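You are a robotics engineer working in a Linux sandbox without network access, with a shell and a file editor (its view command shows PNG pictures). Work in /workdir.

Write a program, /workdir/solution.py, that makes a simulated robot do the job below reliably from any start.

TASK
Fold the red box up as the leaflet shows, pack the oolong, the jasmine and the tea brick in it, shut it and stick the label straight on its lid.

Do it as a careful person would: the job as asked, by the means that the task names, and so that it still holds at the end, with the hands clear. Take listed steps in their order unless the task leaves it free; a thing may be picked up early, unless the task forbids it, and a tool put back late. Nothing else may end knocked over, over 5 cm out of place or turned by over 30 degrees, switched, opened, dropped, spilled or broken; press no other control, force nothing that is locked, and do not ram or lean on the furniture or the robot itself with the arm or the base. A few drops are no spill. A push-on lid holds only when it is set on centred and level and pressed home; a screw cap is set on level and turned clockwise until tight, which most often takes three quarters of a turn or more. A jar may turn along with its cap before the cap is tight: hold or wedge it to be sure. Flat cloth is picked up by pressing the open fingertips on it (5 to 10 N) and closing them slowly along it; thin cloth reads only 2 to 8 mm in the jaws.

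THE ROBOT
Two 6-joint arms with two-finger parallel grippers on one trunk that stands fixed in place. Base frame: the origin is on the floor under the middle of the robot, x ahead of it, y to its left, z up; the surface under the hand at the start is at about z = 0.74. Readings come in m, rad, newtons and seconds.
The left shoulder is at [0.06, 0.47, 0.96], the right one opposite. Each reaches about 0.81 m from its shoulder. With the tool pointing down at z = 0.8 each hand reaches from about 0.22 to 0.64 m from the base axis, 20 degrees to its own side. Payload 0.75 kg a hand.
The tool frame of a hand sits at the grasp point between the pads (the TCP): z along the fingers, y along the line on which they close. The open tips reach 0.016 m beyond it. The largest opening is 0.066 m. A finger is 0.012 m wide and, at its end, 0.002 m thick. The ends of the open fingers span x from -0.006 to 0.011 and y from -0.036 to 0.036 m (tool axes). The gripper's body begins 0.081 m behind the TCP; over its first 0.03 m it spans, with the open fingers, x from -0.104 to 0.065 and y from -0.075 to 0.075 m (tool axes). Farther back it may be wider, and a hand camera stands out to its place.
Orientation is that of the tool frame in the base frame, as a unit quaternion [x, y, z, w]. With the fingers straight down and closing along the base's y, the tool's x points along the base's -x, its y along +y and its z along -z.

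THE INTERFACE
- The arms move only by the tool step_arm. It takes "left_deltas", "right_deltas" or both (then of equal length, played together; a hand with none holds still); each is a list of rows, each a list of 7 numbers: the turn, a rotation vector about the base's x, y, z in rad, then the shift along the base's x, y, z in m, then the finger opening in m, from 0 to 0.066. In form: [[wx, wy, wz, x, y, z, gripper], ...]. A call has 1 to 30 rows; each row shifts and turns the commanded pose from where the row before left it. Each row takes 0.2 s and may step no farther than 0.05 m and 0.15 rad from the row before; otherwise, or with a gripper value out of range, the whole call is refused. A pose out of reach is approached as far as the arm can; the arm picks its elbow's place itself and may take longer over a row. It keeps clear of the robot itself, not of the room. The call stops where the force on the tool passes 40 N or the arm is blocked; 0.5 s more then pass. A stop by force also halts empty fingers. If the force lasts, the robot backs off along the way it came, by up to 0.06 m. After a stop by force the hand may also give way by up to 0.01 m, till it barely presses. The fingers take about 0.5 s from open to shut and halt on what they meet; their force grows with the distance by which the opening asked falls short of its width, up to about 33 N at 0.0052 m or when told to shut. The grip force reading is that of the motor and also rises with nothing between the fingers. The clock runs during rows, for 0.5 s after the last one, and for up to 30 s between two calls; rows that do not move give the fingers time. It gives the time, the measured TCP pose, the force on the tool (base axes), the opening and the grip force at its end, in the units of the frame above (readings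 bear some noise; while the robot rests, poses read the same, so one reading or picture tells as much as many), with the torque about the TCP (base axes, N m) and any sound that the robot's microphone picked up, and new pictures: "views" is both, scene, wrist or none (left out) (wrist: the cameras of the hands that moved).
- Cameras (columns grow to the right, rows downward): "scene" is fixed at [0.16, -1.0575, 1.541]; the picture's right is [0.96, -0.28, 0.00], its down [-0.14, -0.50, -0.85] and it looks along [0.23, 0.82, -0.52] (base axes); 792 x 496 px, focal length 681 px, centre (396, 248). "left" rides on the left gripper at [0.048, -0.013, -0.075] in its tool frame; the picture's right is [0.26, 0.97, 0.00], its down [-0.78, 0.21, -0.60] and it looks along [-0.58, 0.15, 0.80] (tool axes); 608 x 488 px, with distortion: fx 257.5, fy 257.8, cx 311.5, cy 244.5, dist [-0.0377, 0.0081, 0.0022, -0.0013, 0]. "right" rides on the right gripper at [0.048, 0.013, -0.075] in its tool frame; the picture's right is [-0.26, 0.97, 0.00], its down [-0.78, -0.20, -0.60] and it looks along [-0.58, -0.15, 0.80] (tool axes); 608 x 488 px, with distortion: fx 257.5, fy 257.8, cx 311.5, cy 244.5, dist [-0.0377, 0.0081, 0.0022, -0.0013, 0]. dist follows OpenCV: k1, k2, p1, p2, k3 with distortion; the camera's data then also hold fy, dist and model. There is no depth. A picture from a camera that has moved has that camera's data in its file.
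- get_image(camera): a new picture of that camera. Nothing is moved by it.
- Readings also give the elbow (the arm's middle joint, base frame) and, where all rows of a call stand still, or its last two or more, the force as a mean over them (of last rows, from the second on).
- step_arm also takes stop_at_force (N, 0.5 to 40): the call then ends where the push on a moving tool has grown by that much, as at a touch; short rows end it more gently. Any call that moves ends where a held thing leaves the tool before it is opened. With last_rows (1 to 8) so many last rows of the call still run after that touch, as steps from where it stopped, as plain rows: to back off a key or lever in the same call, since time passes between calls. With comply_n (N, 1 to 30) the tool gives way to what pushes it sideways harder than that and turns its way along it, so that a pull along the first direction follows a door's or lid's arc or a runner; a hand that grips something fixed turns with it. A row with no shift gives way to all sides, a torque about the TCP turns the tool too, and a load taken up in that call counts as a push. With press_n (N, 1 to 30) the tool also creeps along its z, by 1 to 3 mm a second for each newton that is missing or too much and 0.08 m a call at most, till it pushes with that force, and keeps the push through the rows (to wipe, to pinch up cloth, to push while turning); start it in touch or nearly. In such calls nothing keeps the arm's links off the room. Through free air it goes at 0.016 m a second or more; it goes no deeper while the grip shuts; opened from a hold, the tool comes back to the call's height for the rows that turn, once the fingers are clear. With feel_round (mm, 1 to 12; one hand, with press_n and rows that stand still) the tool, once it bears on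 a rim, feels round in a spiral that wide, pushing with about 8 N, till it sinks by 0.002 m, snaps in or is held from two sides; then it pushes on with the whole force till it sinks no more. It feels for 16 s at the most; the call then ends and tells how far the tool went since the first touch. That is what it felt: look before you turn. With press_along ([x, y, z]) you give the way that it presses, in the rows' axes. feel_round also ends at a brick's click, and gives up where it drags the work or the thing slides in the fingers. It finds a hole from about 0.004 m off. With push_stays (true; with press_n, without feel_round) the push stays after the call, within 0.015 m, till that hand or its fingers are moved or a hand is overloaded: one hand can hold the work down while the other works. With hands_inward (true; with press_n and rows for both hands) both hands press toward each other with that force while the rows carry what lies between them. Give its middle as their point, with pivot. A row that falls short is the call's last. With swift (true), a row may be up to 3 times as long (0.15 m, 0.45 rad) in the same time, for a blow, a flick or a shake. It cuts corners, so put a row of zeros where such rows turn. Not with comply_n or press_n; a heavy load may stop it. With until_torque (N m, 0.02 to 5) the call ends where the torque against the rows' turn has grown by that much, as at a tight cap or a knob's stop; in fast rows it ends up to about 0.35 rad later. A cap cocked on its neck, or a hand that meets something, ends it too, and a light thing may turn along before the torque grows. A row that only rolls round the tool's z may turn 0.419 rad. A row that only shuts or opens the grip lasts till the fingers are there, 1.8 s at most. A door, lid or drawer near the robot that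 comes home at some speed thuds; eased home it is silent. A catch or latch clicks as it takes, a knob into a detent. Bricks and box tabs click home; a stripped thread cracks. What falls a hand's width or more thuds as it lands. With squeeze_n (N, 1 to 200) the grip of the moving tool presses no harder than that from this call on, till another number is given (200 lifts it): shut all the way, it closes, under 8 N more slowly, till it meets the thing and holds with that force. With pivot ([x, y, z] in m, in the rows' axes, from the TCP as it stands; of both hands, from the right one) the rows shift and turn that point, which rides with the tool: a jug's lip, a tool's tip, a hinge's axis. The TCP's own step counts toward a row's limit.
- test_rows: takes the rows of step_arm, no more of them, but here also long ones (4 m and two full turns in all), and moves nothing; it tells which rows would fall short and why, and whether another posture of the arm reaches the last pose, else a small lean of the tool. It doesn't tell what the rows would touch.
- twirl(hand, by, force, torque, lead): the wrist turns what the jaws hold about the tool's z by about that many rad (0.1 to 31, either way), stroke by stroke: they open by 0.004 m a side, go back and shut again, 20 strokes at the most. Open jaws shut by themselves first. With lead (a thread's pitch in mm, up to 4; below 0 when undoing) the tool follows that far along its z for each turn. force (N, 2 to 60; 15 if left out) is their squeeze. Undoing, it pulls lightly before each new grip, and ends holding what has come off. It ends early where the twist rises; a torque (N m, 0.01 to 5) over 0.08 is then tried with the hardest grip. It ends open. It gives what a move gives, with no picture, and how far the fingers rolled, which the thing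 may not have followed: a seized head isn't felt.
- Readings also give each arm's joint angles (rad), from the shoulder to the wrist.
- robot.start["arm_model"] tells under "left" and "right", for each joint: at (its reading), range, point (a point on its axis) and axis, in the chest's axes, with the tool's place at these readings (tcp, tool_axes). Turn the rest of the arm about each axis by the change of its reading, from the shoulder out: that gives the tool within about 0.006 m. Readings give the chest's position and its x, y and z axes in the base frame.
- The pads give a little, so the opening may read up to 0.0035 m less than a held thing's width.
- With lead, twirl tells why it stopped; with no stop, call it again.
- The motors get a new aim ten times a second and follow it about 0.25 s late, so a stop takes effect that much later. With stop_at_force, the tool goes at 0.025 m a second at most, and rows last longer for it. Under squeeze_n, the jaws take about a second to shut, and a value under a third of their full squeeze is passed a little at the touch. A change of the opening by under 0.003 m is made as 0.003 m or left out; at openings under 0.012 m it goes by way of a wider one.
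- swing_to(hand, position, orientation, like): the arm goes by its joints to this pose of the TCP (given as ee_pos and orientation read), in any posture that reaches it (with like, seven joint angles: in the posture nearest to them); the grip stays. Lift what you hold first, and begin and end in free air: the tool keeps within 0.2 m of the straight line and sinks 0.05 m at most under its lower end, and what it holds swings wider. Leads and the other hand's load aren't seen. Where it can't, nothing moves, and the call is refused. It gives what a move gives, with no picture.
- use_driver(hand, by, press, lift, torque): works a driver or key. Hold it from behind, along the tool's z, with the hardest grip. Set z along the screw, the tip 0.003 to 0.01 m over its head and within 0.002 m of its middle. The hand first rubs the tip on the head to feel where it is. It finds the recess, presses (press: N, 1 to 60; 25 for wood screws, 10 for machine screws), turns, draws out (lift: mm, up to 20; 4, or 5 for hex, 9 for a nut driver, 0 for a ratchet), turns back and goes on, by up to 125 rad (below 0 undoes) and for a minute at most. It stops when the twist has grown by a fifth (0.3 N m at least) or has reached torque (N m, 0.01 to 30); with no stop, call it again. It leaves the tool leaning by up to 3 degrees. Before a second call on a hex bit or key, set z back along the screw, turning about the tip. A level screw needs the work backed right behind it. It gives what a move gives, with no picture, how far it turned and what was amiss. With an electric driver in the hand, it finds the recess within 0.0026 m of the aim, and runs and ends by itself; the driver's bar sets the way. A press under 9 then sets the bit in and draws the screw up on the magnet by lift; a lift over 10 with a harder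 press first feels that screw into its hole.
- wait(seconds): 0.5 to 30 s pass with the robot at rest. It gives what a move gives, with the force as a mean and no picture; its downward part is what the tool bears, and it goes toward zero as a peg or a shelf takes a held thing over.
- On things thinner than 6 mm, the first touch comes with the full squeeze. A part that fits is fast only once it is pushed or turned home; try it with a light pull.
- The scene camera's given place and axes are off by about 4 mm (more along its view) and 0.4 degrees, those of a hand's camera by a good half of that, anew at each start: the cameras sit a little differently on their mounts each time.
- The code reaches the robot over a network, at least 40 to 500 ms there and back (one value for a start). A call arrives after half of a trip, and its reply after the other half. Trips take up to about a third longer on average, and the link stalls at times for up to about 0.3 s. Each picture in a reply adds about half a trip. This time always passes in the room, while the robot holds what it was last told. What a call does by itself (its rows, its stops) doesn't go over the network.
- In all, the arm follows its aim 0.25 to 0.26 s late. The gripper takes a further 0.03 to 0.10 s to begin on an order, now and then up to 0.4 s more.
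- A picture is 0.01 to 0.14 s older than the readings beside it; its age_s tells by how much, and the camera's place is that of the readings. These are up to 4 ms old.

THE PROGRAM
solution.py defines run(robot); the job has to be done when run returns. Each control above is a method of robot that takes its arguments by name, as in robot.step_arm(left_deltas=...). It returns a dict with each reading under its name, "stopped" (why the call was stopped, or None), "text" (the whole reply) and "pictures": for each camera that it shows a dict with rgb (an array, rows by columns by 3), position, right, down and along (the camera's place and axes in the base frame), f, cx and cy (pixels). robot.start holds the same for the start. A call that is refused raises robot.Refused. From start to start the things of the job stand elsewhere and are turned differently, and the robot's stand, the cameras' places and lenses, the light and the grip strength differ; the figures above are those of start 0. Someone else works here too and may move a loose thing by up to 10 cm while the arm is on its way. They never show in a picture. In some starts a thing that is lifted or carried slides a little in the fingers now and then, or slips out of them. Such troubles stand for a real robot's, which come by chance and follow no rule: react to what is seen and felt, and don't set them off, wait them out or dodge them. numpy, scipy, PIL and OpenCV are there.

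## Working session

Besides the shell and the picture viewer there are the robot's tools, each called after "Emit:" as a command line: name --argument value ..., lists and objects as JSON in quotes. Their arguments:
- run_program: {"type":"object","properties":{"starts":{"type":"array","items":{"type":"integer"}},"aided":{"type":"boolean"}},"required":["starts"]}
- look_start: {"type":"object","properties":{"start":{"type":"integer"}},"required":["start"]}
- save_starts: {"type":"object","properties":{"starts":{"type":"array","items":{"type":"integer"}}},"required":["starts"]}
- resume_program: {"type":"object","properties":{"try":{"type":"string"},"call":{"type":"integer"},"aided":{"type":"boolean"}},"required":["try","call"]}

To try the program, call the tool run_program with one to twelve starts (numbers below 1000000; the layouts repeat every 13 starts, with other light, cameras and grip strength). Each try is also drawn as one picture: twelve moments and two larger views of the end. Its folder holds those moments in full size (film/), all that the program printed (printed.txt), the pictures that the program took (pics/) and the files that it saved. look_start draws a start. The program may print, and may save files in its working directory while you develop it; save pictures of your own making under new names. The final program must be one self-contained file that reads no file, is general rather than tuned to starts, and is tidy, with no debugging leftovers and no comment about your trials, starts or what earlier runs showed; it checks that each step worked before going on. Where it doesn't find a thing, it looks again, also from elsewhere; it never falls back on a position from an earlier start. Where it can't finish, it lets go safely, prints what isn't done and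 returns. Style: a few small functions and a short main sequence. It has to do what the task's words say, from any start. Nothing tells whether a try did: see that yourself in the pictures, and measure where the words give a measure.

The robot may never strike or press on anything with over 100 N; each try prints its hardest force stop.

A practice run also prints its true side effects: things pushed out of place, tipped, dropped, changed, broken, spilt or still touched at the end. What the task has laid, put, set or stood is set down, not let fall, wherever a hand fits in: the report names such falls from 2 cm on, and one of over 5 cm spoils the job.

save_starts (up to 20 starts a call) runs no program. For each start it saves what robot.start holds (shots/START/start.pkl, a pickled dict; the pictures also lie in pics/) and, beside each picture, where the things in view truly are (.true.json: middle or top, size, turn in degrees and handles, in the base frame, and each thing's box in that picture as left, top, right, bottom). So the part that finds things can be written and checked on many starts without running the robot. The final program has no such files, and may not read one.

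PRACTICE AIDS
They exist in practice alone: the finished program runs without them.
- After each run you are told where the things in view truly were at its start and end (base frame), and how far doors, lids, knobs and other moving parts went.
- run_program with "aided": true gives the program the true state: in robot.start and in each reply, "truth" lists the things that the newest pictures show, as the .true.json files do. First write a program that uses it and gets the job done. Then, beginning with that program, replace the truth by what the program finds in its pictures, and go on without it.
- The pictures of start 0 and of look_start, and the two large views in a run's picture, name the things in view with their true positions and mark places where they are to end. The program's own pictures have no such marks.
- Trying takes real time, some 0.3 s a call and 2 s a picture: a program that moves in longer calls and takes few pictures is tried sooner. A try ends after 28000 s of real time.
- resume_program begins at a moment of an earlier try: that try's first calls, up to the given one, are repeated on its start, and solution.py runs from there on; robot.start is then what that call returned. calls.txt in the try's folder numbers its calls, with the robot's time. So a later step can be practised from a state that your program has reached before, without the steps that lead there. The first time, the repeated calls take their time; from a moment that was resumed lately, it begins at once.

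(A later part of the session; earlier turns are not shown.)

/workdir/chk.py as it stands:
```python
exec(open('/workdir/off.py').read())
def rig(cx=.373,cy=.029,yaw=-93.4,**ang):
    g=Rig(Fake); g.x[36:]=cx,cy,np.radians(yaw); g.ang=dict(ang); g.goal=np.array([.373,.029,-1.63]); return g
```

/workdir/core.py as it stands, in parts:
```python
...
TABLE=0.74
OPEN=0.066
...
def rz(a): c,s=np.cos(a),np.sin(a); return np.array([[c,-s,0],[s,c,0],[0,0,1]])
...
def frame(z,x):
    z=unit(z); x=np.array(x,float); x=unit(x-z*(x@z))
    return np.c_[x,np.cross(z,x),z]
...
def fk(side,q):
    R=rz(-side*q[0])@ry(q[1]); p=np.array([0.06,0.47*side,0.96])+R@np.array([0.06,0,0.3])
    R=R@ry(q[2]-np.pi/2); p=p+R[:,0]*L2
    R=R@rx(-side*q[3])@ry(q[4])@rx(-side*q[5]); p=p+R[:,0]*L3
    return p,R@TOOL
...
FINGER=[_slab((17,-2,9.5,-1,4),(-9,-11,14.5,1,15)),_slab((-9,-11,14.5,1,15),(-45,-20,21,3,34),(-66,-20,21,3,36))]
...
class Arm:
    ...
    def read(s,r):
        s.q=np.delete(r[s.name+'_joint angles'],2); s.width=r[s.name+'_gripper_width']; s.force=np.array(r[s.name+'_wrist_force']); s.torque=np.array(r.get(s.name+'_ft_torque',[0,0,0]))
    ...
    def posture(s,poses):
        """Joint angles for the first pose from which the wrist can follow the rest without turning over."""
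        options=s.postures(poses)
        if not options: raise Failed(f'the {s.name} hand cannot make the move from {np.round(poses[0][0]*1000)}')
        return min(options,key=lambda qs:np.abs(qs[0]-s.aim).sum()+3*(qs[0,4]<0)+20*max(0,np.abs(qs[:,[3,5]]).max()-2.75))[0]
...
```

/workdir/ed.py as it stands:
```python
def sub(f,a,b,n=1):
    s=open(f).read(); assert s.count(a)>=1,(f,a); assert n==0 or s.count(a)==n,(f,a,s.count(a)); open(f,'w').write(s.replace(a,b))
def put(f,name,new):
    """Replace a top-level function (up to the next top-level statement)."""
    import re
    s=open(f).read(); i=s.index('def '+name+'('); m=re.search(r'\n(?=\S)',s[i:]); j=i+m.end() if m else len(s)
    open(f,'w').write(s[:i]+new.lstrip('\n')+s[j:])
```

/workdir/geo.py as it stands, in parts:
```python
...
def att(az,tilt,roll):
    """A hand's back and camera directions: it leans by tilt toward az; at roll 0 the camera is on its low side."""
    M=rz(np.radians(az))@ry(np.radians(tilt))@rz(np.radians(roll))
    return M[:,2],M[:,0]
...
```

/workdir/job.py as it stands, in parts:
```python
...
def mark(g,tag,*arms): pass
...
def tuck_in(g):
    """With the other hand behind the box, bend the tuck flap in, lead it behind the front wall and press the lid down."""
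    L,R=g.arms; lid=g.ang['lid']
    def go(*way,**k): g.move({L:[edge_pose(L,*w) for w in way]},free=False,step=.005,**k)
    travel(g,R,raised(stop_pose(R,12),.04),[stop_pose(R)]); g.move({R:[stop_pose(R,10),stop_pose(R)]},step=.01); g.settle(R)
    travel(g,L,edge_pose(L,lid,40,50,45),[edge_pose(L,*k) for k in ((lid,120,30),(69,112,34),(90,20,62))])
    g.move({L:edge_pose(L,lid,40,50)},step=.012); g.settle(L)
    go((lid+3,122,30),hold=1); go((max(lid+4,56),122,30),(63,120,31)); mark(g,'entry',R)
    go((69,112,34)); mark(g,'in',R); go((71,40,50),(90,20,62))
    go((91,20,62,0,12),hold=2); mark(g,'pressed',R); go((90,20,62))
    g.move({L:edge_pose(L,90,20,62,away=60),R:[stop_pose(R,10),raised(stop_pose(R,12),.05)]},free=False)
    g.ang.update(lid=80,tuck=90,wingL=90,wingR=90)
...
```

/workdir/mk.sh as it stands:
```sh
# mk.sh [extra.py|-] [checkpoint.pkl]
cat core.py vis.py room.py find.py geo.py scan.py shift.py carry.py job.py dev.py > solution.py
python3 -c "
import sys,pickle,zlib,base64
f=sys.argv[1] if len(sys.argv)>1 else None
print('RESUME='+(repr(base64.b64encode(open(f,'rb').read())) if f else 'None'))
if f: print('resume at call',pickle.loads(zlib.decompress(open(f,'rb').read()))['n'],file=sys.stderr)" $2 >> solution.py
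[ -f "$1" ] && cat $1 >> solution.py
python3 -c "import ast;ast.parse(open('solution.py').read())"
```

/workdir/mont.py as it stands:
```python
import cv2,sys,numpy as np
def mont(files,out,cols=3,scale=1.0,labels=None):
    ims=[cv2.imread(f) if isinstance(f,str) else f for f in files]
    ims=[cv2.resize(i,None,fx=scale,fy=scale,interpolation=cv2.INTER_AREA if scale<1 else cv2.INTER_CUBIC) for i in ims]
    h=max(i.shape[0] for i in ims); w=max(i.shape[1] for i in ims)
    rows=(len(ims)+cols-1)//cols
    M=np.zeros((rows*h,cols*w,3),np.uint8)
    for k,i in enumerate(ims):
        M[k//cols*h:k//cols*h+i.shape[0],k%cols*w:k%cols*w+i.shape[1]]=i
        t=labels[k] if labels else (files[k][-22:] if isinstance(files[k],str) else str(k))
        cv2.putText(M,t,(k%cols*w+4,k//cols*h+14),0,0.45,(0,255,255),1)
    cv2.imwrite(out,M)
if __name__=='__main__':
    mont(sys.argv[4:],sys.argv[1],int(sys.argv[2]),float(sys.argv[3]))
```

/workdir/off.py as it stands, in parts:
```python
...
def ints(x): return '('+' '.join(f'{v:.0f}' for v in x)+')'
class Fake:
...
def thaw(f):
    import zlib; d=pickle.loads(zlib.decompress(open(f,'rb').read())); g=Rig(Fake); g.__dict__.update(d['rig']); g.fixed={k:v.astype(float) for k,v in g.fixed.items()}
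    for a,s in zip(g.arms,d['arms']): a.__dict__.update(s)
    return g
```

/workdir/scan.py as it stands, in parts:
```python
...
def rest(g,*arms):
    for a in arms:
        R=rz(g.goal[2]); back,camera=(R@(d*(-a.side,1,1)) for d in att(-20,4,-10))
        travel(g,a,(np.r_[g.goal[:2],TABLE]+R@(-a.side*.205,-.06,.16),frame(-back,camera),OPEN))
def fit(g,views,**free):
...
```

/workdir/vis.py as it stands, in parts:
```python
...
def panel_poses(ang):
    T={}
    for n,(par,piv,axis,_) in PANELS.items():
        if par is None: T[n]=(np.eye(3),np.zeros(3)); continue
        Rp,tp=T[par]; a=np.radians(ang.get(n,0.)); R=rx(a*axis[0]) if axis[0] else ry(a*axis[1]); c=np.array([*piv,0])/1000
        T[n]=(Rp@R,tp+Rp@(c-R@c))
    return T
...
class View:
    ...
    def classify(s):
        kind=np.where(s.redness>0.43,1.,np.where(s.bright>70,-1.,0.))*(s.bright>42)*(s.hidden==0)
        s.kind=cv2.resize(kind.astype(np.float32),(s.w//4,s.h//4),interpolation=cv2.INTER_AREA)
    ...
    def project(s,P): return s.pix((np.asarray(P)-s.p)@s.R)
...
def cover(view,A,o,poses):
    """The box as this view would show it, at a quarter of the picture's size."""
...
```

View /workdir/v/a.png

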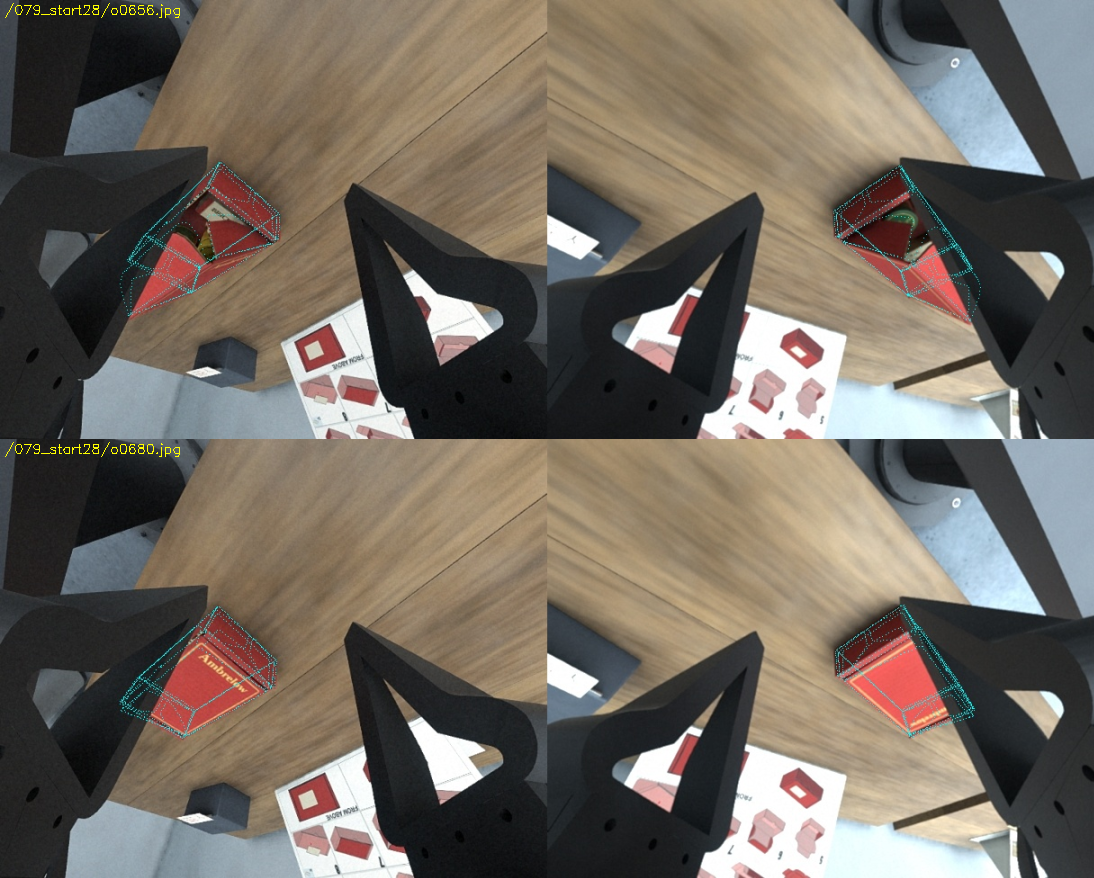

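```bash
cd /workdir && cat vis.py
```

```text
# ---------------------------------------------------------------- the blank
CARD=0.0026
def _mirror(poly): return [(-u,v) for u,v in poly][::-1]
def _sym(half): return half+_mirror(half)
def _flip(poly): return [(u,-v) for u,v in poly][::-1]
_EAR=[(90,54.5),(135,54.5),(138.5,58),(138.5,85),(114,100),(90,101)]
_SIDE={'outer':('base',93.3,[(93.3,-52.7),(144.3,-52.7),(144.3,52.7),(93.3,52.7)]),
       'top':('outer',144.3,[(144.3,-49.7),(151,-49.5),(151,49.5),(144.3,49.7)]),
       'inner':('top',151,[(151,-49.5),(201,-46.5),(201,46.5),(151,49.5)]),
       'bear':('back',90,_EAR),'fear':('front',90,_flip(_EAR)),
       'wing':('lid',82.5,[(82.5,105),(94,109.5),(108,121.5),(118,135),(126,150),(126,184),(82.5,198)])}
PANELS={'base':(None,None,None,_sym([(93.3,-51.5),(93.3,51.5)])),
        'front':('base',(0,-51.5),(-1,0,0),_sym([(0,-92),(7.8,-95.2),(11,-103),(90,-103),(90,-51.5)])),
        'back':('base',(0,51.5),(1,0,0),_sym([(90,51.5),(90,102.1)])),
        'lid':('back',(0,102.1),(1,0,0),_sym([(82.5,102.1),(82.5,202)])),
        'tuck':('lid',(0,202),(1,0,0),_sym([(78.5,202),(78.5,229.5),(76,239),(69,246.5),(58.5,249.5)]))}
for _n,(_p,_u,_poly) in _SIDE.items():
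    for _s,_k in ((1,'R'),(-1,'L')):
        PANELS[_n+_k]=(_p+_k if _p in _SIDE else _p,(_s*_u,0),(0,-_s,0),_poly if _s>0 else _mirror(_poly))
def panel_poses(ang):
    T={}
    for n,(par,piv,axis,_) in PANELS.items():
        if par is None: T[n]=(np.eye(3),np.zeros(3)); continue
        Rp,tp=T[par]; a=np.radians(ang.get(n,0.)); R=rx(a*axis[0]) if axis[0] else ry(a*axis[1]); c=np.array([*piv,0])/1000
        T[n]=(Rp@R,tp+Rp@(c-R@c))
    return T
def _samples(step=4.):
    S=[]
    for k,(n,(_,_,_,poly)) in enumerate(PANELS.items()):
        P=np.array(poly,float)
        for a,b in zip(P,np.roll(P,-1,0)):
            L=np.linalg.norm(b-a)
            if L<3: continue
            m=max(1,int(L/step)); t=(b-a)/L
            for f in (np.arange(m)+.5)/m: S.append([k,*((a+f*(b-a))/1000),*t])
    return np.array(S)
SAMPLES=_samples(); SK=SAMPLES[:,0].astype(int)
def model_points(ang):
    T=panel_poses(ang); Rs=np.array([T[n][0] for n in PANELS])[SK]; ts=np.array([T[n][1] for n in PANELS])[SK]
    return ts+np.einsum('nij,nj->ni',Rs[:,:,:2],SAMPLES[:,1:3]),np.einsum('nij,nj->ni',Rs[:,:,:2],SAMPLES[:,3:5]),Rs[:,:,2]
class View:
    def __init__(s,pic):
        s.rgb=np.asarray(pic['rgb']); s.p=np.array(pic['position'],float)
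        U,_,Vt=np.linalg.svd(np.array([pic['right'],pic['down'],pic['along']]).T); s.R=U@Vt
        s.f=np.array([pic['f'],pic.get('fy',pic['f'])]); s.c=np.array([pic['cx'],pic['cy']])-0.5; s.dist=pic.get('dist',[0]*5)
        s.h,s.w=s.rgb.shape[:2]
        im=cv2.GaussianBlur(s.rgb.astype(np.float32),(0,0),0.8); s.im=im
        r,g,b=np.moveaxis(im+6,2,0)
        s.redness=np.log(r/g)-0.35*np.log(g/b)
        s.bright=im.max(2); s.hidden=np.zeros((s.h,s.w),np.uint8)
    def classify(s):
        kind=np.where(s.redness>0.43,1.,np.where(s.bright>70,-1.,0.))*(s.bright>42)*(s.hidden==0)
        s.kind=cv2.resize(kind.astype(np.float32),(s.w//4,s.h//4),interpolation=cv2.INTER_AREA)
    def pix(s,Q):
        z=np.maximum(Q[...,2],0.005); x=Q[...,0]/z; y=Q[...,1]/z; k1,k2,p1,p2,_=s.dist
        r=np.minimum(x*x+y*y,4.); g=1+k1*r+k2*r*r
        cx,cy=np.clip(x,-2,2),np.clip(y,-2,2)
        return np.stack([x*g+2*p1*cx*cy+p2*(r+2*cx*cx),y*g+p1*(r+2*cy*cy)+2*p2*cx*cy],-1)*s.f+s.c
    def project(s,P): return s.pix((np.asarray(P)-s.p)@s.R)
    def rays(s,px):
        px=np.asarray(px,float).reshape(-1,2); t=(px-s.c)/s.f; x=t.copy()
        for _ in range(6): x+=t-(s.pix(np.c_[x,np.ones(len(x))])-s.c)/s.f
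        return np.c_[x,np.ones(len(x))]@s.R.T
    def on_plane(s,px,z):
        d=s.rays(px); return s.p+d*((z-s.p[2])/d[:,2])[:,None]
def sample(img,px):
    return cv2.remap(img,px[...,0].astype(np.float32),px[...,1].astype(np.float32),cv2.INTER_LINEAR,borderMode=cv2.BORDER_REPLICATE)
def silhouette(view,Q,N):
    m=np.zeros((view.h,view.w),np.uint8)
    for side in (-1,0,1):
        q=Q+side*N*CARD/2; px=np.clip(view.pix(q)*8,-1e5,1e5).astype(np.int32)
        for k in range(len(PANELS)):
            a=px[(SK==k)&(q[:,2]>0.01)]
            if len(a)>2: cv2.fillPoly(m,[a],1,shift=3)
    return m
def edge_matches(view,A,o,ang,reach):
    P,T,N=model_points(ang); Q,T,N=P@A.T+o,T@A.T,N@A.T
    px=view.pix(Q); t=view.pix(Q+T*1e-3)-px; t/=np.linalg.norm(t,axis=1)[:,None]+1e-9
    n=np.c_[t[:,1],-t[:,0]]
    n*=-np.sign(((view.pix(Q+np.cross(N,T)*1e-3)-px)*n).sum(1))[:,None]
    side=np.sign(((view.pix(Q+N*1e-3)-px)*n).sum(1))
    px=view.pix(Q+side[:,None]*N*CARD/2)
    i=np.flatnonzero((Q[:,2]>0.02)&(px>3).all(1)&(px<[view.w-4,view.h-4]).all(1))
    if len(i): i=i[sample(silhouette(view,Q,N).astype(np.float32),px[i,None]+n[i,None]*np.array([2.2,3.5,5.])[:,None]).max(1)<0.3]
    if len(i)==0: return i,side[i],n[i],px[i]
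    d=np.arange(-reach-4,reach+4.1,1.); line=px[i,None]+n[i,None]*d[:,None]
    red=sample(view.redness,line)
    lit=(sample(view.bright,line)>42)&(sample(view.hidden,line)==0)&(line>0).all(2)&(line<[view.w-1,view.h-1]).all(2)
    a,b=red[:,:-8],red[:,8:]; slope=np.maximum(red[:,3:-5]-red[:,5:-3],0)
    good=(np.maximum(a,red[:,2:-6])>0.5)&(np.minimum(b,red[:,6:-2])<0.36)&(a>0.36)&lit[:,:-8]&lit[:,8:]
    score=np.where(good,slope/(1+(d[4:-4]/reach)**2),0)
    j=score.argmax(1); found=score.max(1)>0.04
    w=np.where(np.abs(np.arange(score.shape[1])-j[:,None])<=2,slope**2,0)+1e-12
    off=(w*d[4:-4]).sum(1)/w.sum(1)
    i,off=i[found],off[found]
    return i,side[i],n[i],px[i]+n[i]*off[:,None]
def fit_box(view,A0,o0,S,ang,free):
    """Box pose in the camera's axes and the free fold angles, from the red outline."""
    names=list(free); x=np.zeros(6+len(names)); prior=np.zeros((len(x),len(x)))
    prior[:6,:6]=np.linalg.inv(S); prior[6:,6:]=np.diag([free[n]**-2. for n in names]); eps=np.r_[[1e-5]*6,[1e-3]*len(names)]
    def state(x):
        D=expm(x[:3])
        return D@A0,D@o0+x[3:6],{**ang,**{n:ang.get(n,0)+x[6+k] for k,n in enumerate(names)}}
    for reach in (36,28,20,14,10,7,5,4,3):
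        i,side,n,tgt=edge_matches(view,*state(x),reach)
        if len(i)<12: return None
        def res(x):
            A,o,a=state(x); P,_,N=model_points(a)
            return ((view.pix((P[i]+side[:,None]*N[i]*CARD/2)@A.T+o)-tgt)*n).sum(1)
        r0=res(x); J=np.stack([(res(x+d)-r0)/e for e,d in zip(eps,np.diag(eps))],1); dx=np.zeros(len(x))
        for it in range(5):
            c=max(0.8,reach/(2+it)); w=1/(1+((r0+J@dx)/c)**2)**2/(c*c*8)
            H=J.T@(J*w[:,None])+prior; dx=-np.linalg.solve(H,J.T@(w*r0)+prior@x)
        x=x+dx; r=r0+J@dx
    A,o,a=state(x); cov=np.linalg.inv(H)
    return dict(A=A,o=o,ang=a,n=int((np.abs(r)<1.5).sum()),rms=float(np.sqrt(np.mean(np.minimum(r*r,4)))),cov=cov,x=x,sd={n:cov[6+k,6+k]**.5 for k,n in enumerate(names)})
def _corners(poly,step=20.):
    P=np.array(poly,float)
    return np.vstack([np.linspace(a,b,int(np.linalg.norm(b-a)/step)+1,endpoint=False) for a,b in zip(P,np.roll(P,-1,0))])/1000
CORNERS={n:_corners(p[3]) for n,p in PANELS.items()}
def cover(view,A,o,poses):
    """The box as this view would show it, at a quarter of the picture's size."""
    m=np.zeros(view.kind.shape,np.uint8)
    Q=np.vstack([CORNERS[n]@R[:,:2].T+t for n,(R,t) in poses.items()])@A.T+o
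    px=np.clip((view.pix(Q)-1.5)*2,-1e5,1e5).astype(np.int32); k=0
    for C in CORNERS.values():
        a=px[k:k+len(C)][Q[k:k+len(C),2]>0.01]; k+=len(C)
        if len(a)>2: cv2.fillPoly(m,[a],1,shift=3)
    return m
```

```bash
cd /workdir && cat off.py; cat > t.py <<'EOF'
exec(open('/workdir/chk.py').read())
st=Fake.start
def hidden(a,q,ang,g):
    pic=st['pictures'][a.name]; v=View(pic); q0=np.delete(st[a.name+'_joint angles'],2); p0,R0=fk(a.side,q0); p,R=fk(a.side,q)
    v.p,v.R=p+R@((v.p-p0)@R0),R@R0.T@v.R
    for k in (1,-1):
        for part in FINGER:
            cv2.fillConvexPoly(v.hidden,cv2.convexHull(v.project(p+((part+[0,.033,0])*[1,k,1])@R.T).astype(np.int32)),1)
    v.hidden[350:,150:400]=1
    v.classify(); Rb,tb=g.box(); m=cover(v,v.R.T@Rb,(tb-v.p)@v.R,panel_poses(ang))
    h=cv2.resize(v.hidden,m.shape[::-1])
    return (m*(1-h)).sum()/m.sum(),m.sum()
box=dict(front=90,back=90,**{k+s:90 for k in 'fear bear outer top inner'.split() for s in 'LR'})
states=[{},dict(front=80,back=80),box,{**box,'lid':30,'tuck':75,'wingL':90,'wingR':90},{**box,'lid':90,'tuck':90,'wingL':90,'wingR':90}]
g=rig()
for u,v,z,lean,roll in [(205,-60,160,4,-10),(205,-60,160,4,0),(205,-60,160,4,10),(205,-60,160,4,18),(205,-60,160,4,25),(190,-50,180,4,15),(170,-40,190,4,15)]:
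    out=[]
    for a in g.arms:
        R=rz(g.goal[2]); back,camera=(R@(d*(-a.side,1,1)) for d in att(-20,lean,roll))
        pose=(np.r_[g.goal[:2],TABLE]+R@(-a.side*u/1000,v/1000,z/1000),frame(-back,camera),OPEN); q=a.posture([pose])
        out.append(ints(np.degrees(q))+' '.join('%.2f'%hidden(a,q,s,g)[0] for s in states))
    print(u,v,z,lean,roll,*out)
EOF
python3 t.py
```

```text
for _f in 'core vis room find geo scan shift carry job'.split(): exec(open(f'/workdir/{_f}.py').read())
_d=open('/workdir/dev.py').read(); exec(_d[:_d.index('class Counter')])
def ints(x): return '('+' '.join(f'{v:.0f}' for v in x)+')'
class Fake:
    start={s+k:v for s in('left','right') for k,v in(('_joint angles',[.9,.2,0,1.3,0,1.6,.9]),('_gripper_width',.066),('_wrist_force',[0,0,0]))}
def load(k):
    d=pickle.load(open(f'/workdir/sv/{k}.pkl','rb')); g=Rig(Fake); V=[]
    for v in d['views']:
        a={'left':g.left,'right':g.right}.get(v['name'])
        if a: a.q,a.width=v['q'],v['width']
        V.append(g.look(a,v['pic']))
    return g,V,d['truth']
def ready(k):
    g,V,T=load(k); g.x,g.P=pickle.load(open(f'/workdir/sv/c{k}.pkl','rb')); refresh(g,V); return g,V,T
def topview(im): return np.ascontiguousarray(im[::-1,::-1])
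def thaw(f):
    import zlib; d=pickle.loads(zlib.decompress(open(f,'rb').read())); g=Rig(Fake); g.__dict__.update(d['rig']); g.fixed={k:v.astype(float) for k,v in g.fixed.items()}
    for a,s in zip(g.arms,d['arms']): a.__dict__.update(s)
    return gTraceback (most recent call last):
  File "/workdir/t.py", line 21, in <module>
    out.append(ints(np.degrees(q))+' '.join('%.2f'%hidden(a,q,s,g)[0] for s in states))
                                   ~~~~~~~~^^^^^^^^^^^^^^^^^^^^^^^^^^^^^^^^^^^^^^^^^^^
  File "/workdir/t.py", line 21, in <genexpr>
    out.append(ints(np.degrees(q))+' '.join('%.2f'%hidden(a,q,s,g)[0] for s in states))
                                                   ~~~~~~^^^^^^^^^
  File "/workdir/t.py", line 4, in hidden
    pic=st['pictures'][a.name]; v=View(pic); q0=np.delete(st[a.name+'_joint angles'],2); p0,R0=fk(a.side,q0); p,R=fk(a.side,q)
        ~~^^^^^^^^^^^^
KeyError: 'pictures'
```

```bash
cd /workdir && sed -i "s#^st=Fake.start#import glob; st=pickle.load(open(glob.glob('shots/*/start.pkl')[0],'rb'))#" t.py && python3 t.py
```

```text
205 -60 160 4 -10 (40 4 114 3 59 -24)0.82 0.68 0.60 0.82 0.91 (50 8 108 1 60 -7)0.82 0.69 0.69 0.91 0.90
205 -60 160 4 0 (40 3 114 3 59 -34)0.89 0.72 0.64 0.85 1.00 (51 8 108 1 60 -17)0.89 0.72 0.64 0.93 1.00
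205 -60 160 4 10 (40 3 115 3 59 -44)0.86 0.70 0.64 0.83 1.00 (51 8 108 1 60 -27)0.86 0.69 0.64 0.83 1.00
205 -60 160 4 18 (40 3 115 3 59 -52)0.78 0.66 0.61 0.82 1.00 (51 8 108 1 60 -35)0.79 0.63 0.59 0.82 1.00
205 -60 160 4 25 (40 3 115 3 59 -59)0.75 0.61 0.55 0.79 0.95 (51 8 108 1 60 -41)0.76 0.57 0.51 0.79 0.96
190 -50 180 4 15 (41 5 109 2 63 -48)0.84 0.75 0.71 0.91 1.00 (51 10 102 1 65 -31)0.84 0.74 0.71 0.91 1.00
170 -40 190 4 15 (43 7 103 2 66 -46)0.86 0.78 0.78 0.98 1.00 (51 13 95 1 68 -31)0.87 0.78 0.78 0.97 1.00
```

```bash
cd /workdir && cat >> t.py <<'EOF'
g2=thaw('runs/079_start28/ck_8.pkl'); print(g2.goal,g2.x[36:],np.degrees(g2.left.q),np.degrees(g2.right.q),np.degrees(g2.x[:6]),np.degrees(g2.x[15:21]))
im=[]
for a in g2.arms:
    pic=st['pictures'][a.name]; v=View(pic); q0=np.delete(st[a.name+'_joint angles'],2); p,R=fk(a.side,q0); I=cv2.imread(f'runs/079_start28/z{a.name[0]}.jpg')
    for k in (1,-1):
        for part in FINGER: cv2.polylines(I,[cv2.convexHull(v.project(p+((part+[0,.033,0])*[1,k,1])@R.T).astype(np.int32))],True,(0,255,0))
    im.append(I)
cv2.imwrite('v/a.png',cv2.resize(np.hstack(im),None,fx=.7,fy=.7))
EOF
python3 t.py | tail -1
```

```text
[ 0.4  0.  -1.6] [ 0.4  0.  -1.6] [ 41.5   2.9 115.3   1.8  58.2 -22.2] [ 53.2   8.8 107.   -2.6  61.4  -1.9] [-0.7  0.1 -0.4  1.2  0.9 -2.8] [-0.6  0.  -0.6  3.6 -1.3 -1.4]
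```

View /workdir/v/a.png

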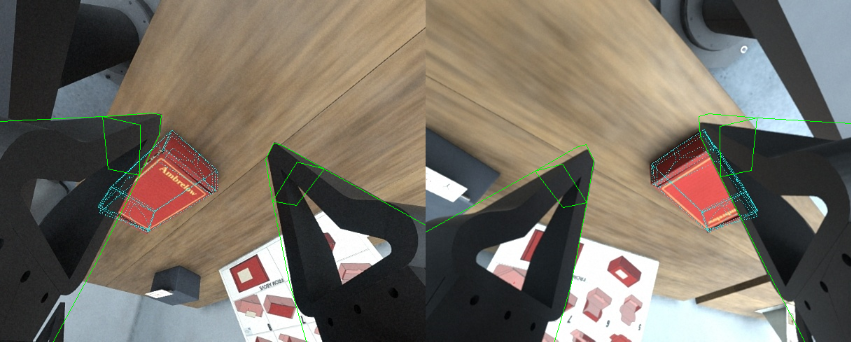

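```bash
cd /workdir && cat > /tmp/p.py <<'EOF'
exec(open('ed.py').read())
sub('scan.py',"att(-20,4,-10)","att(-20,4,5)")
sub('scan.py',"(-a.side*.205,-.06,.16)","(-a.side*.185,-.045,.185)")
sub('job.py',"""    go((69,112,34)); mark(g,'in',R); go((71,40,50),(90,20,62))
""","""    go((69,112,34),(76,104,36),hold=1); mark(g,'in',R); go((78,75,43),(80,40,52),(90,20,62))
""")
sub('job.py',"((lid,120,30),(69,112,34),(90,20,62))","((lid,120,30),(76,104,36),(90,20,62))")
EOF
python3 /tmp/p.py; sh mk.sh - runs/079_start28/ck_8.pkl
```

```text
resume at call 615
```

Emit:
resume_program --try "runs/079_start28" --call 615 --aided true

```text
start 28: the program ran to its end; ended at 1528 s after 97 calls; force stops 1, the hardest at 44 N; side effects: none; picture: runs/080_start28/film.png
truly, at the start (base frame, m): red box middle [0.394, 0.049, 0.741], turned -100.0 degrees; oolong middle [0.266, 0.235, 0.758], turned 122.0 degrees; red box inside top [0.398, 0.048, 0.743], turned -100.0 degrees; jasmine middle [0.618, 0.382, 0.758], turned 112.0 degrees; tea brick middle [0.508, 0.286, 0.751], turned 75.0 degrees; label middle [0.549, -0.314, 0.815], turned -105.0 degrees; red box right outer wall middle [0.374, -0.069, 0.741], turned to -0.0 degrees (shut 90.0, open 0.0); red box right front ear middle [0.3, -0.049, 0.741], turned to -0.0 degrees (shut 90.0, open 0.0); red box right wall top middle [0.369, -0.097, 0.741], turned to -0.0 degrees (shut 90.0, open 0.0); red box right inner wall middle [0.364, -0.125, 0.741], turned to 0.0 degrees (shut 90.0, open 0.0); red box left inner wall middle [0.424, 0.222, 0.741], turned to 0.0 degrees (shut 90.0, open 0.0); red box right back ear middle [0.449, -0.075, 0.741], turned to 0.0 degrees (shut 90.0, open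 0.0); red box front wall middle [0.318, 0.062, 0.741], turned to 0.0 degrees (shut 90.0, open 0.0); red box left wall top middle [0.419, 0.194, 0.741], turned to -0.0 degrees (shut 90.0, open 0.0); red box left outer wall middle [0.414, 0.166, 0.741], turned to -0.0 degrees (shut 90.0, open 0.0); red box left front ear middle [0.338, 0.172, 0.741], turned to -0.0 degrees (shut 90.0, open 0.0)
truly, at the end (base frame, m): red box middle [0.294, 0.056, 0.741], turned -115.0 degrees; oolong middle [0.266, 0.018, 0.761], turned -13.0 degrees; red box inside top [0.298, 0.054, 0.743], turned -115.0 degrees; jasmine middle [0.315, 0.041, 0.761], turned 53.0 degrees; tea brick middle [0.318, 0.098, 0.754], turned -24.0 degrees; label middle [0.549, -0.314, 0.815], turned -105.0 degrees; red box left lid wing middle [0.336, 0.123, 0.825], turned to 99.0 degrees (shut 90.0, open 0.0); red box left wall top middle [0.333, 0.137, 0.792], turned to 91.7 degrees (shut 90.0, open 0.0); red box right lid wing middle [0.268, -0.02, 0.825], turned to 97.7 degrees (shut 90.0, open 0.0); red box tuck flap middle [0.274, 0.065, 0.867], turned to 80.8 degrees (shut 90.0, open 0.0); red box left outer wall middle [0.334, 0.14, 0.767], turned to 89.4 degrees (shut 90.0, open 0.0); red box right wall top middle [0.256, -0.026, 0.792], turned to 91.4 degrees (shut 90.0, open 0.0); red box left inner wall middle [0.331, 0.134, 0.768], turned to 87.5 degrees (shut 90.0, open 0.0); red box lid middle [0.317, 0.045, 0.834], turned to 33.5 degrees (shut 90.0, open 0.0); red box right outer wall middle [0.254, -0.029, 0.767], turned to 89.4 degrees (shut 90.0, open 0.0); red box front wall middle [0.247, 0.078, 0.767], turned to 89.5 degrees (shut 90.0, open 0.0)
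truly, parts that move: red box right outer wall turns from 90 (shut) to 0 (open) degrees: -0 at the start, -0 to 89.5 on the way, 89.4 at the end; red box right front ear turns from 90 (shut) to 0 (open) degrees: -0 at the start, -0 to -0 on the way, -0 at the end; red box right wall top turns from 90 (shut) to 0 (open) degrees: -0 at the start, -0 to 92.9 on the way, 91.4 at the end; red box right inner wall turns from 90 (shut) to 0 (open) degrees: 0 at the start, 0 to 87.1 on the way, 87.1 at the end; red box left inner wall turns from 90 (shut) to 0 (open) degrees: 0 at the start, 0 to 87.5 on the way, 87.5 at the end; red box right back ear turns from 90 (shut) to 0 (open) degrees: 0 at the start, 0 to 89.4 on the way, 89.4 at the end; red box front wall turns from 90 (shut) to 0 (open) degrees: 0 at the start, 0 to 90.1 on the way, 89.5 at the end; red box left wall top turns from 90 (shut) to 0 (open) degrees: -0 at the start, -0 to 93.2 on the way, 91.7 at the end
615 STEP 8 shutting the lid
615  > crease_lid
625  * pinched  l(-66 49 126)e(-1 -0 2)w11.3 r(65 50 121)e(1 1 -3)w11.3
629  * 72 innerL=87 lid=70 topL=93 tuck=76 wingL=166 wingR=164 box(364 30 -93) err(2 4 1) l(-68 -14 73)e(-3 4 3)w9.3 r(66 -11 72)e(2 7 1)w11.3
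635   fit 0.69 lid=30/31 tuck=78/76 wingL=94/99 wingR=94/98 box(366 29 -93) err(3 3 0)
635  > tuck_in
647  * entry innerR=87 lid=61 tuck=121 wingL=99 box(367 28 -93) err(2 4 0) l(14 -24 84)e(2 1 5)w27.3 r(14 61 39)e(2 5 1)w0.0
649  * in innerR=87 lid=73 tuck=111 wingL=99 box(367 28 -93) err(2 4 0) l(15 -32 65)e(3 1 5)w33.3 r(13 60 38)e(1 4 0)w0.0
651 STOPPED stopped in row 5 (left hand): the force on the tool passed its limit at 44 N (the readings are from after the 
651 FAILED in move from go : stopped in row 5 (left hand): the force on the tool passed its limit at 44 N (the readings l(16 -36 69)e(0 0 0)w62.1 r(13 60 38)e(0 0 0)w0.0
651  > back_off left
653  > back_off right
660   fit 0.78 lid=41/41 box(346 29 -93) err(2 3 0)
660  > tuck_in
672  * entry innerL=87 lid=63 tuck=120 wingL=99 box(346 27 -92) err(2 5 -1) l(16 -27 82)e(4 -1 2)w27.8 r(12 60 38)e(-0 4 -0)w0.0
674  * in innerL=87 lid=73 tuck=109 wingL=99 box(346 27 -92) err(2 5 -1) l(15 -33 64)e(3 1 4)w34.8 r(11 61 39)e(-1 4 1)w0.0
677  * pressed innerL=87 lid=59 tuck=97 wingL=99 box(331 28 -92) err(17 4 -1) l(16 -37 67)e(4 12 30)w60.6 r(11 59 37)e(-1 3 -1)w0.0
685   fit 0.79 lid=42/42 box(319 26 -94) err(0 4 1) !wingL=90/99
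685  > tuck_in
697  * entry innerL=87 lid=60 tuck=124 wingL=99 box(315 26 -94) err(4 4 1) l(16 -27 84)e(4 -1 5)w27.3 r(13 57 40)e(1 1 2)w0.0
699  * in innerL=87 lid=68 tuck=115 wingL=99 box(314 26 -94) err(5 4 1) l(15 -32 71)e(3 1 11)w32.5 r(12 57 40)e(0 1 2)w0.0
702  * pressed innerL=87 lid=66 tuck=72 wingL=99 box(312 25 -94) err(7 5 1) l(16 -40 66)e(4 9 29)w66.1 r(12 56 41)e(-0 -0 3)w0.0
703 STOPPED stopped in row 4 (left hand): the held thing left the tool; the commanded pose is now the measured one
709   fit 0.68 lid=34/34 box(294 56 -115) err(3 3 0) !tuck=90/81
709 GAVE UP Failed('the lid does not stay shut') ['shut_lid:1150', 'insist:946']
712 END front=90 innerL=88 lid=34 outerL=89 outerR=89 topL=92 topR=91 tuck=81 wingL=99 wingR=98 box(294 56 -115) err(3 3 0)
712 END oolon(46 -9 21 102 0) jasmi(5 25 21 168 0) tea b(-48 4 14 91 0) label(228 387 75 10 0)
```

```bash
cd /workdir && ls runs/080_start28/m* runs/079_start28/m06[4-7]*; python3 mont.py v/a.png 3 0.62 runs/080_start28/m064[68]*.jpg runs/080_start28/m067[36]*.jpg runs/080_start28/m0698*.jpg runs/080_start28/m0701*.jpg
```

```text
runs/079_start28/m0643r_entry.jpg
runs/079_start28/m0645r_in.jpg
runs/079_start28/m0648r_pressed.jpg
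runs/079_start28/m0666r_entry.jpg
runs/079_start28/m0668r_in.jpg
runs/079_start28/m0671r_pressed.jpg
runs/080_start28/m0628l_72.jpg
runs/080_start28/m0646r_entry.jpg
runs/080_start28/m0648r_in.jpg
runs/080_start28/m0671r_entry.jpg
runs/080_start28/m0673r_in.jpg
runs/080_start28/m0676r_pressed.jpg
runs/080_start28/m0696r_entry.jpg
runs/080_start28/m0698r_in.jpg
runs/080_start28/m0701r_pressed.jpg
```

View /workdir/v/a.png

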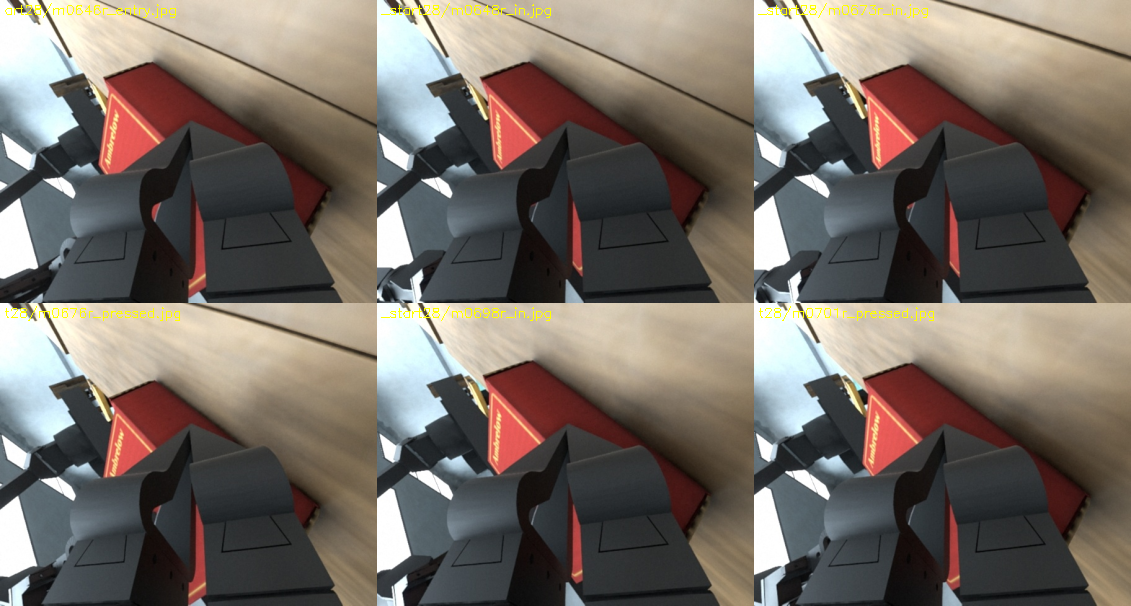

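```bash
cd /workdir && cat > /tmp/p.py <<'EOF'
exec(open('ed.py').read())
sub('job.py',"""    go((69,112,34),(76,104,36),hold=1); mark(g,'in',R); go((78,75,43),(80,40,52),(90,20,62))
""","""    go((69,115,44),(75,107,55),hold=1); mark(g,'in',R); go((76,70,60),(77,40,62),(90,20,62))
""")
sub('job.py',"((lid,120,30),(76,104,36),(90,20,62))","((lid,120,30),(63,120,31),(75,107,55),(90,20,62))")
EOF
python3 /tmp/p.py; sh mk.sh - runs/079_start28/ck_8.pkl
```

```text
resume at call 615
```

Emit:
resume_program --try "runs/079_start28" --call 615 --aided true

```text
start 28: the program ran to its end; ended at 1521 s after 88 calls; force stops 0; side effects: none; picture: runs/081_start28/film.png
truly, at the start (base frame, m): red box middle [0.394, 0.049, 0.741], turned -100.0 degrees; oolong middle [0.266, 0.235, 0.758], turned 122.0 degrees; red box inside top [0.398, 0.048, 0.743], turned -100.0 degrees; jasmine middle [0.618, 0.382, 0.758], turned 112.0 degrees; tea brick middle [0.508, 0.286, 0.751], turned 75.0 degrees; label middle [0.549, -0.314, 0.815], turned -105.0 degrees; red box right outer wall middle [0.374, -0.069, 0.741], turned to -0.0 degrees (shut 90.0, open 0.0); red box right front ear middle [0.3, -0.049, 0.741], turned to -0.0 degrees (shut 90.0, open 0.0); red box right wall top middle [0.369, -0.097, 0.741], turned to -0.0 degrees (shut 90.0, open 0.0); red box right inner wall middle [0.364, -0.125, 0.741], turned to 0.0 degrees (shut 90.0, open 0.0); red box left inner wall middle [0.424, 0.222, 0.741], turned to 0.0 degrees (shut 90.0, open 0.0); red box right back ear middle [0.449, -0.075, 0.741], turned to 0.0 degrees (shut 90.0, open 0.0); red box front wall middle [0.318, 0.062, 0.741], turned to 0.0 degrees (shut 90.0, open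 0.0); red box left wall top middle [0.419, 0.194, 0.741], turned to -0.0 degrees (shut 90.0, open 0.0); red box left outer wall middle [0.414, 0.166, 0.741], turned to -0.0 degrees (shut 90.0, open 0.0); red box left front ear middle [0.338, 0.172, 0.741], turned to -0.0 degrees (shut 90.0, open 0.0)
truly, at the end (base frame, m): label middle [0.35, 0.01, 0.792], turned -93.0 degrees; red box right wall top middle [0.351, -0.062, 0.792], turned to 91.8 degrees (shut 90.0, open 0.0); red box left wall top middle [0.36, 0.118, 0.792], turned to 92.1 degrees (shut 90.0, open 0.0); red box right outer wall middle [0.35, -0.065, 0.767], turned to 89.4 degrees (shut 90.0, open 0.0); red box left outer wall middle [0.36, 0.121, 0.767], turned to 89.5 degrees (shut 90.0, open 0.0); red box right lid wing middle [0.352, -0.051, 0.772], turned to 98.2 degrees (shut 90.0, open 0.0); red box right inner wall middle [0.351, -0.058, 0.768], turned to 87.4 degrees (shut 90.0, open 0.0); red box left lid wing middle [0.36, 0.108, 0.772], turned to 95.3 degrees (shut 90.0, open 0.0); red box left inner wall middle [0.36, 0.114, 0.768], turned to 87.1 degrees (shut 90.0, open 0.0); red box lid middle [0.356, 0.028, 0.79], turned to 91.4 degrees (shut 90.0, open 0.0); red box front wall middle [0.304, 0.031, 0.767], turned to 89.3 degrees (shut 90.0, open 0.0); red box tuck flap middle [0.307, 0.03, 0.766], turned to 88.0 degrees (shut 90.0, open 0.0); red box back wall middle [0.406, 0.025, 0.767], turned to 91.2 degrees (shut 90.0, open 0.0); label feeder middle [0.607, -0.33, 0.777], turned -105.0 degrees
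truly, parts that move: red box right outer wall turns from 90 (shut) to 0 (open) degrees: -0 at the start, -0 to 89.5 on the way, 89.4 at the end; red box right front ear turns from 90 (shut) to 0 (open) degrees: -0 at the start, -0 to 89.4 on the way, 89.4 at the end; red box right wall top turns from 90 (shut) to 0 (open) degrees: -0 at the start, -0 to 92.4 on the way, 91.8 at the end; red box right inner wall turns from 90 (shut) to 0 (open) degrees: 0 at the start, 0 to 87.4 on the way, 87.4 at the end; red box left inner wall turns from 90 (shut) to 0 (open) degrees: 0 at the start, 0 to 87.1 on the way, 87.1 at the end; red box right back ear turns from 90 (shut) to 0 (open) degrees: 0 at the start, 0 to 89.4 on the way, 89.4 at the end; red box front wall turns from 90 (shut) to 0 (open) degrees: 0 at the start, 0 to 90 on the way, 89.3 at the end; red box left wall top turns from 90 (shut) to 0 (open) degrees: -0 at the start, -0 to 92.7 on the way, 92.1 at the end
615 STEP 8 shutting the lid
615  > crease_lid
624  * pinched  l(-67 51 125)e(-3 2 1)w10.1 r(64 50 121)e(-0 1 -3)w11.9
628  * 72 innerL=86 lid=70 topL=93 tuck=76 wingL=156 wingR=165 box(362 29 -93) err(4 5 1) l(-69 -13 71)e(-4 5 1)w9.9 r(68 -9 69)e(3 9 -2)w10.7
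634   fit 0.68 lid=31/nan tuck=80/76 wingL=94/96 wingR=94/98 box(365 29 -93) err(2 3 1)
634  > tuck_in
645  * entry innerR=87 lid=58 tuck=130 wingL=95 box(363 28 -93) err(4 4 1) l(15 -23 83)e(3 2 4)w28.4 r(11 57 41)e(-1 0 3)w0.0
647  * in innerR=87 lid=69 tuck=126 wingL=95 box(362 28 -93) err(5 4 1) l(14 -29 72)e(2 3 4)w29.0 r(11 57 42)e(-1 1 4)w0.0
650  * pressed innerR=87 wingL=95 box(355 31 -94) err(12 1 2) l(12 -50 37)e(0 -0 1)w63.8 r(11 58 43)e(-1 1 5)w0.0
657   fit 0.77 lid=90/91 box(355 31 -94) err(2 3 1)
657 STEP 9 sticking the label on
657  > take_label right
659   look label 2 (557 -313 255) (8 1 815 -105 0)
665  * label shut innerL=87 wingL=95 box(355 31 -94) err(2 3 1) r(332 205 80)e(-1 1 4)w0.0 (337 212 78 -105 3)
671  * label over innerR=87 wingL=95 wingR=98 box(355 31 -94) err(2 3 1) l(-10 10 131)e(0 0 1)w64.7 r(22 -16 85)e(-0 0 -0)w0.0 (23 -8 78 -94 34)
673  * label laid innerR=87 wingL=95 wingR=98 box(355 31 -94) err(2 3 1) l(-9 10 130)e(1 0 0)w64.7 r(20 -16 64)e(-2 -0 -0)w0.0 (22 -7 62 -94 16)
680  * label free innerR=87 wingL=95 wingR=98 box(353 31 -93) err(4 3 -0) l(18 10 57)e(0 -2 3)w0.0 (22 -8 52 -93 3)
700   fit 0.55 lid=90/91 box(355 28 -93) err(3 3 1)
700 DONE
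703 END back=91 front=89 innerL=87 innerR=87 lid=91 outerL=90 outerR=89 topL=92 topR=92 tuck=88 wingL=95 wingR=98 box(355 28 -93) err(3 3 1)
703 END oolon(47 -10 21 103 0) jasmi(6 26 21 163 0) tea b(-47 4 14 91 0) label(18 -4 52 0 3)
```

```bash
cd /workdir && ls runs/081_start28/film; python3 -c "
import cv2;a=cv2.imread('runs/081_start28/film.png');print(a.shape)"; python3 mont.py v/a.png 3 0.62 runs/081_start28/m0664*.jpg runs/081_start28/m0670*.jpg runs/081_start28/m0672*.jpg runs/081_start28/m0679*.jpg runs/081_start28/zl.jpg runs/081_start28/zr.jpg
```

```text
00_1328s.png
01_1328s.png
02_1399s.png
03_1399s.png
04_1399s.png
05_1477s.png
06_1477s.png
07_1520s.png
08_1520s.png
09_1520s.png
10_1521s.png
11_1521s.png
(1000, 1280, 3)
```

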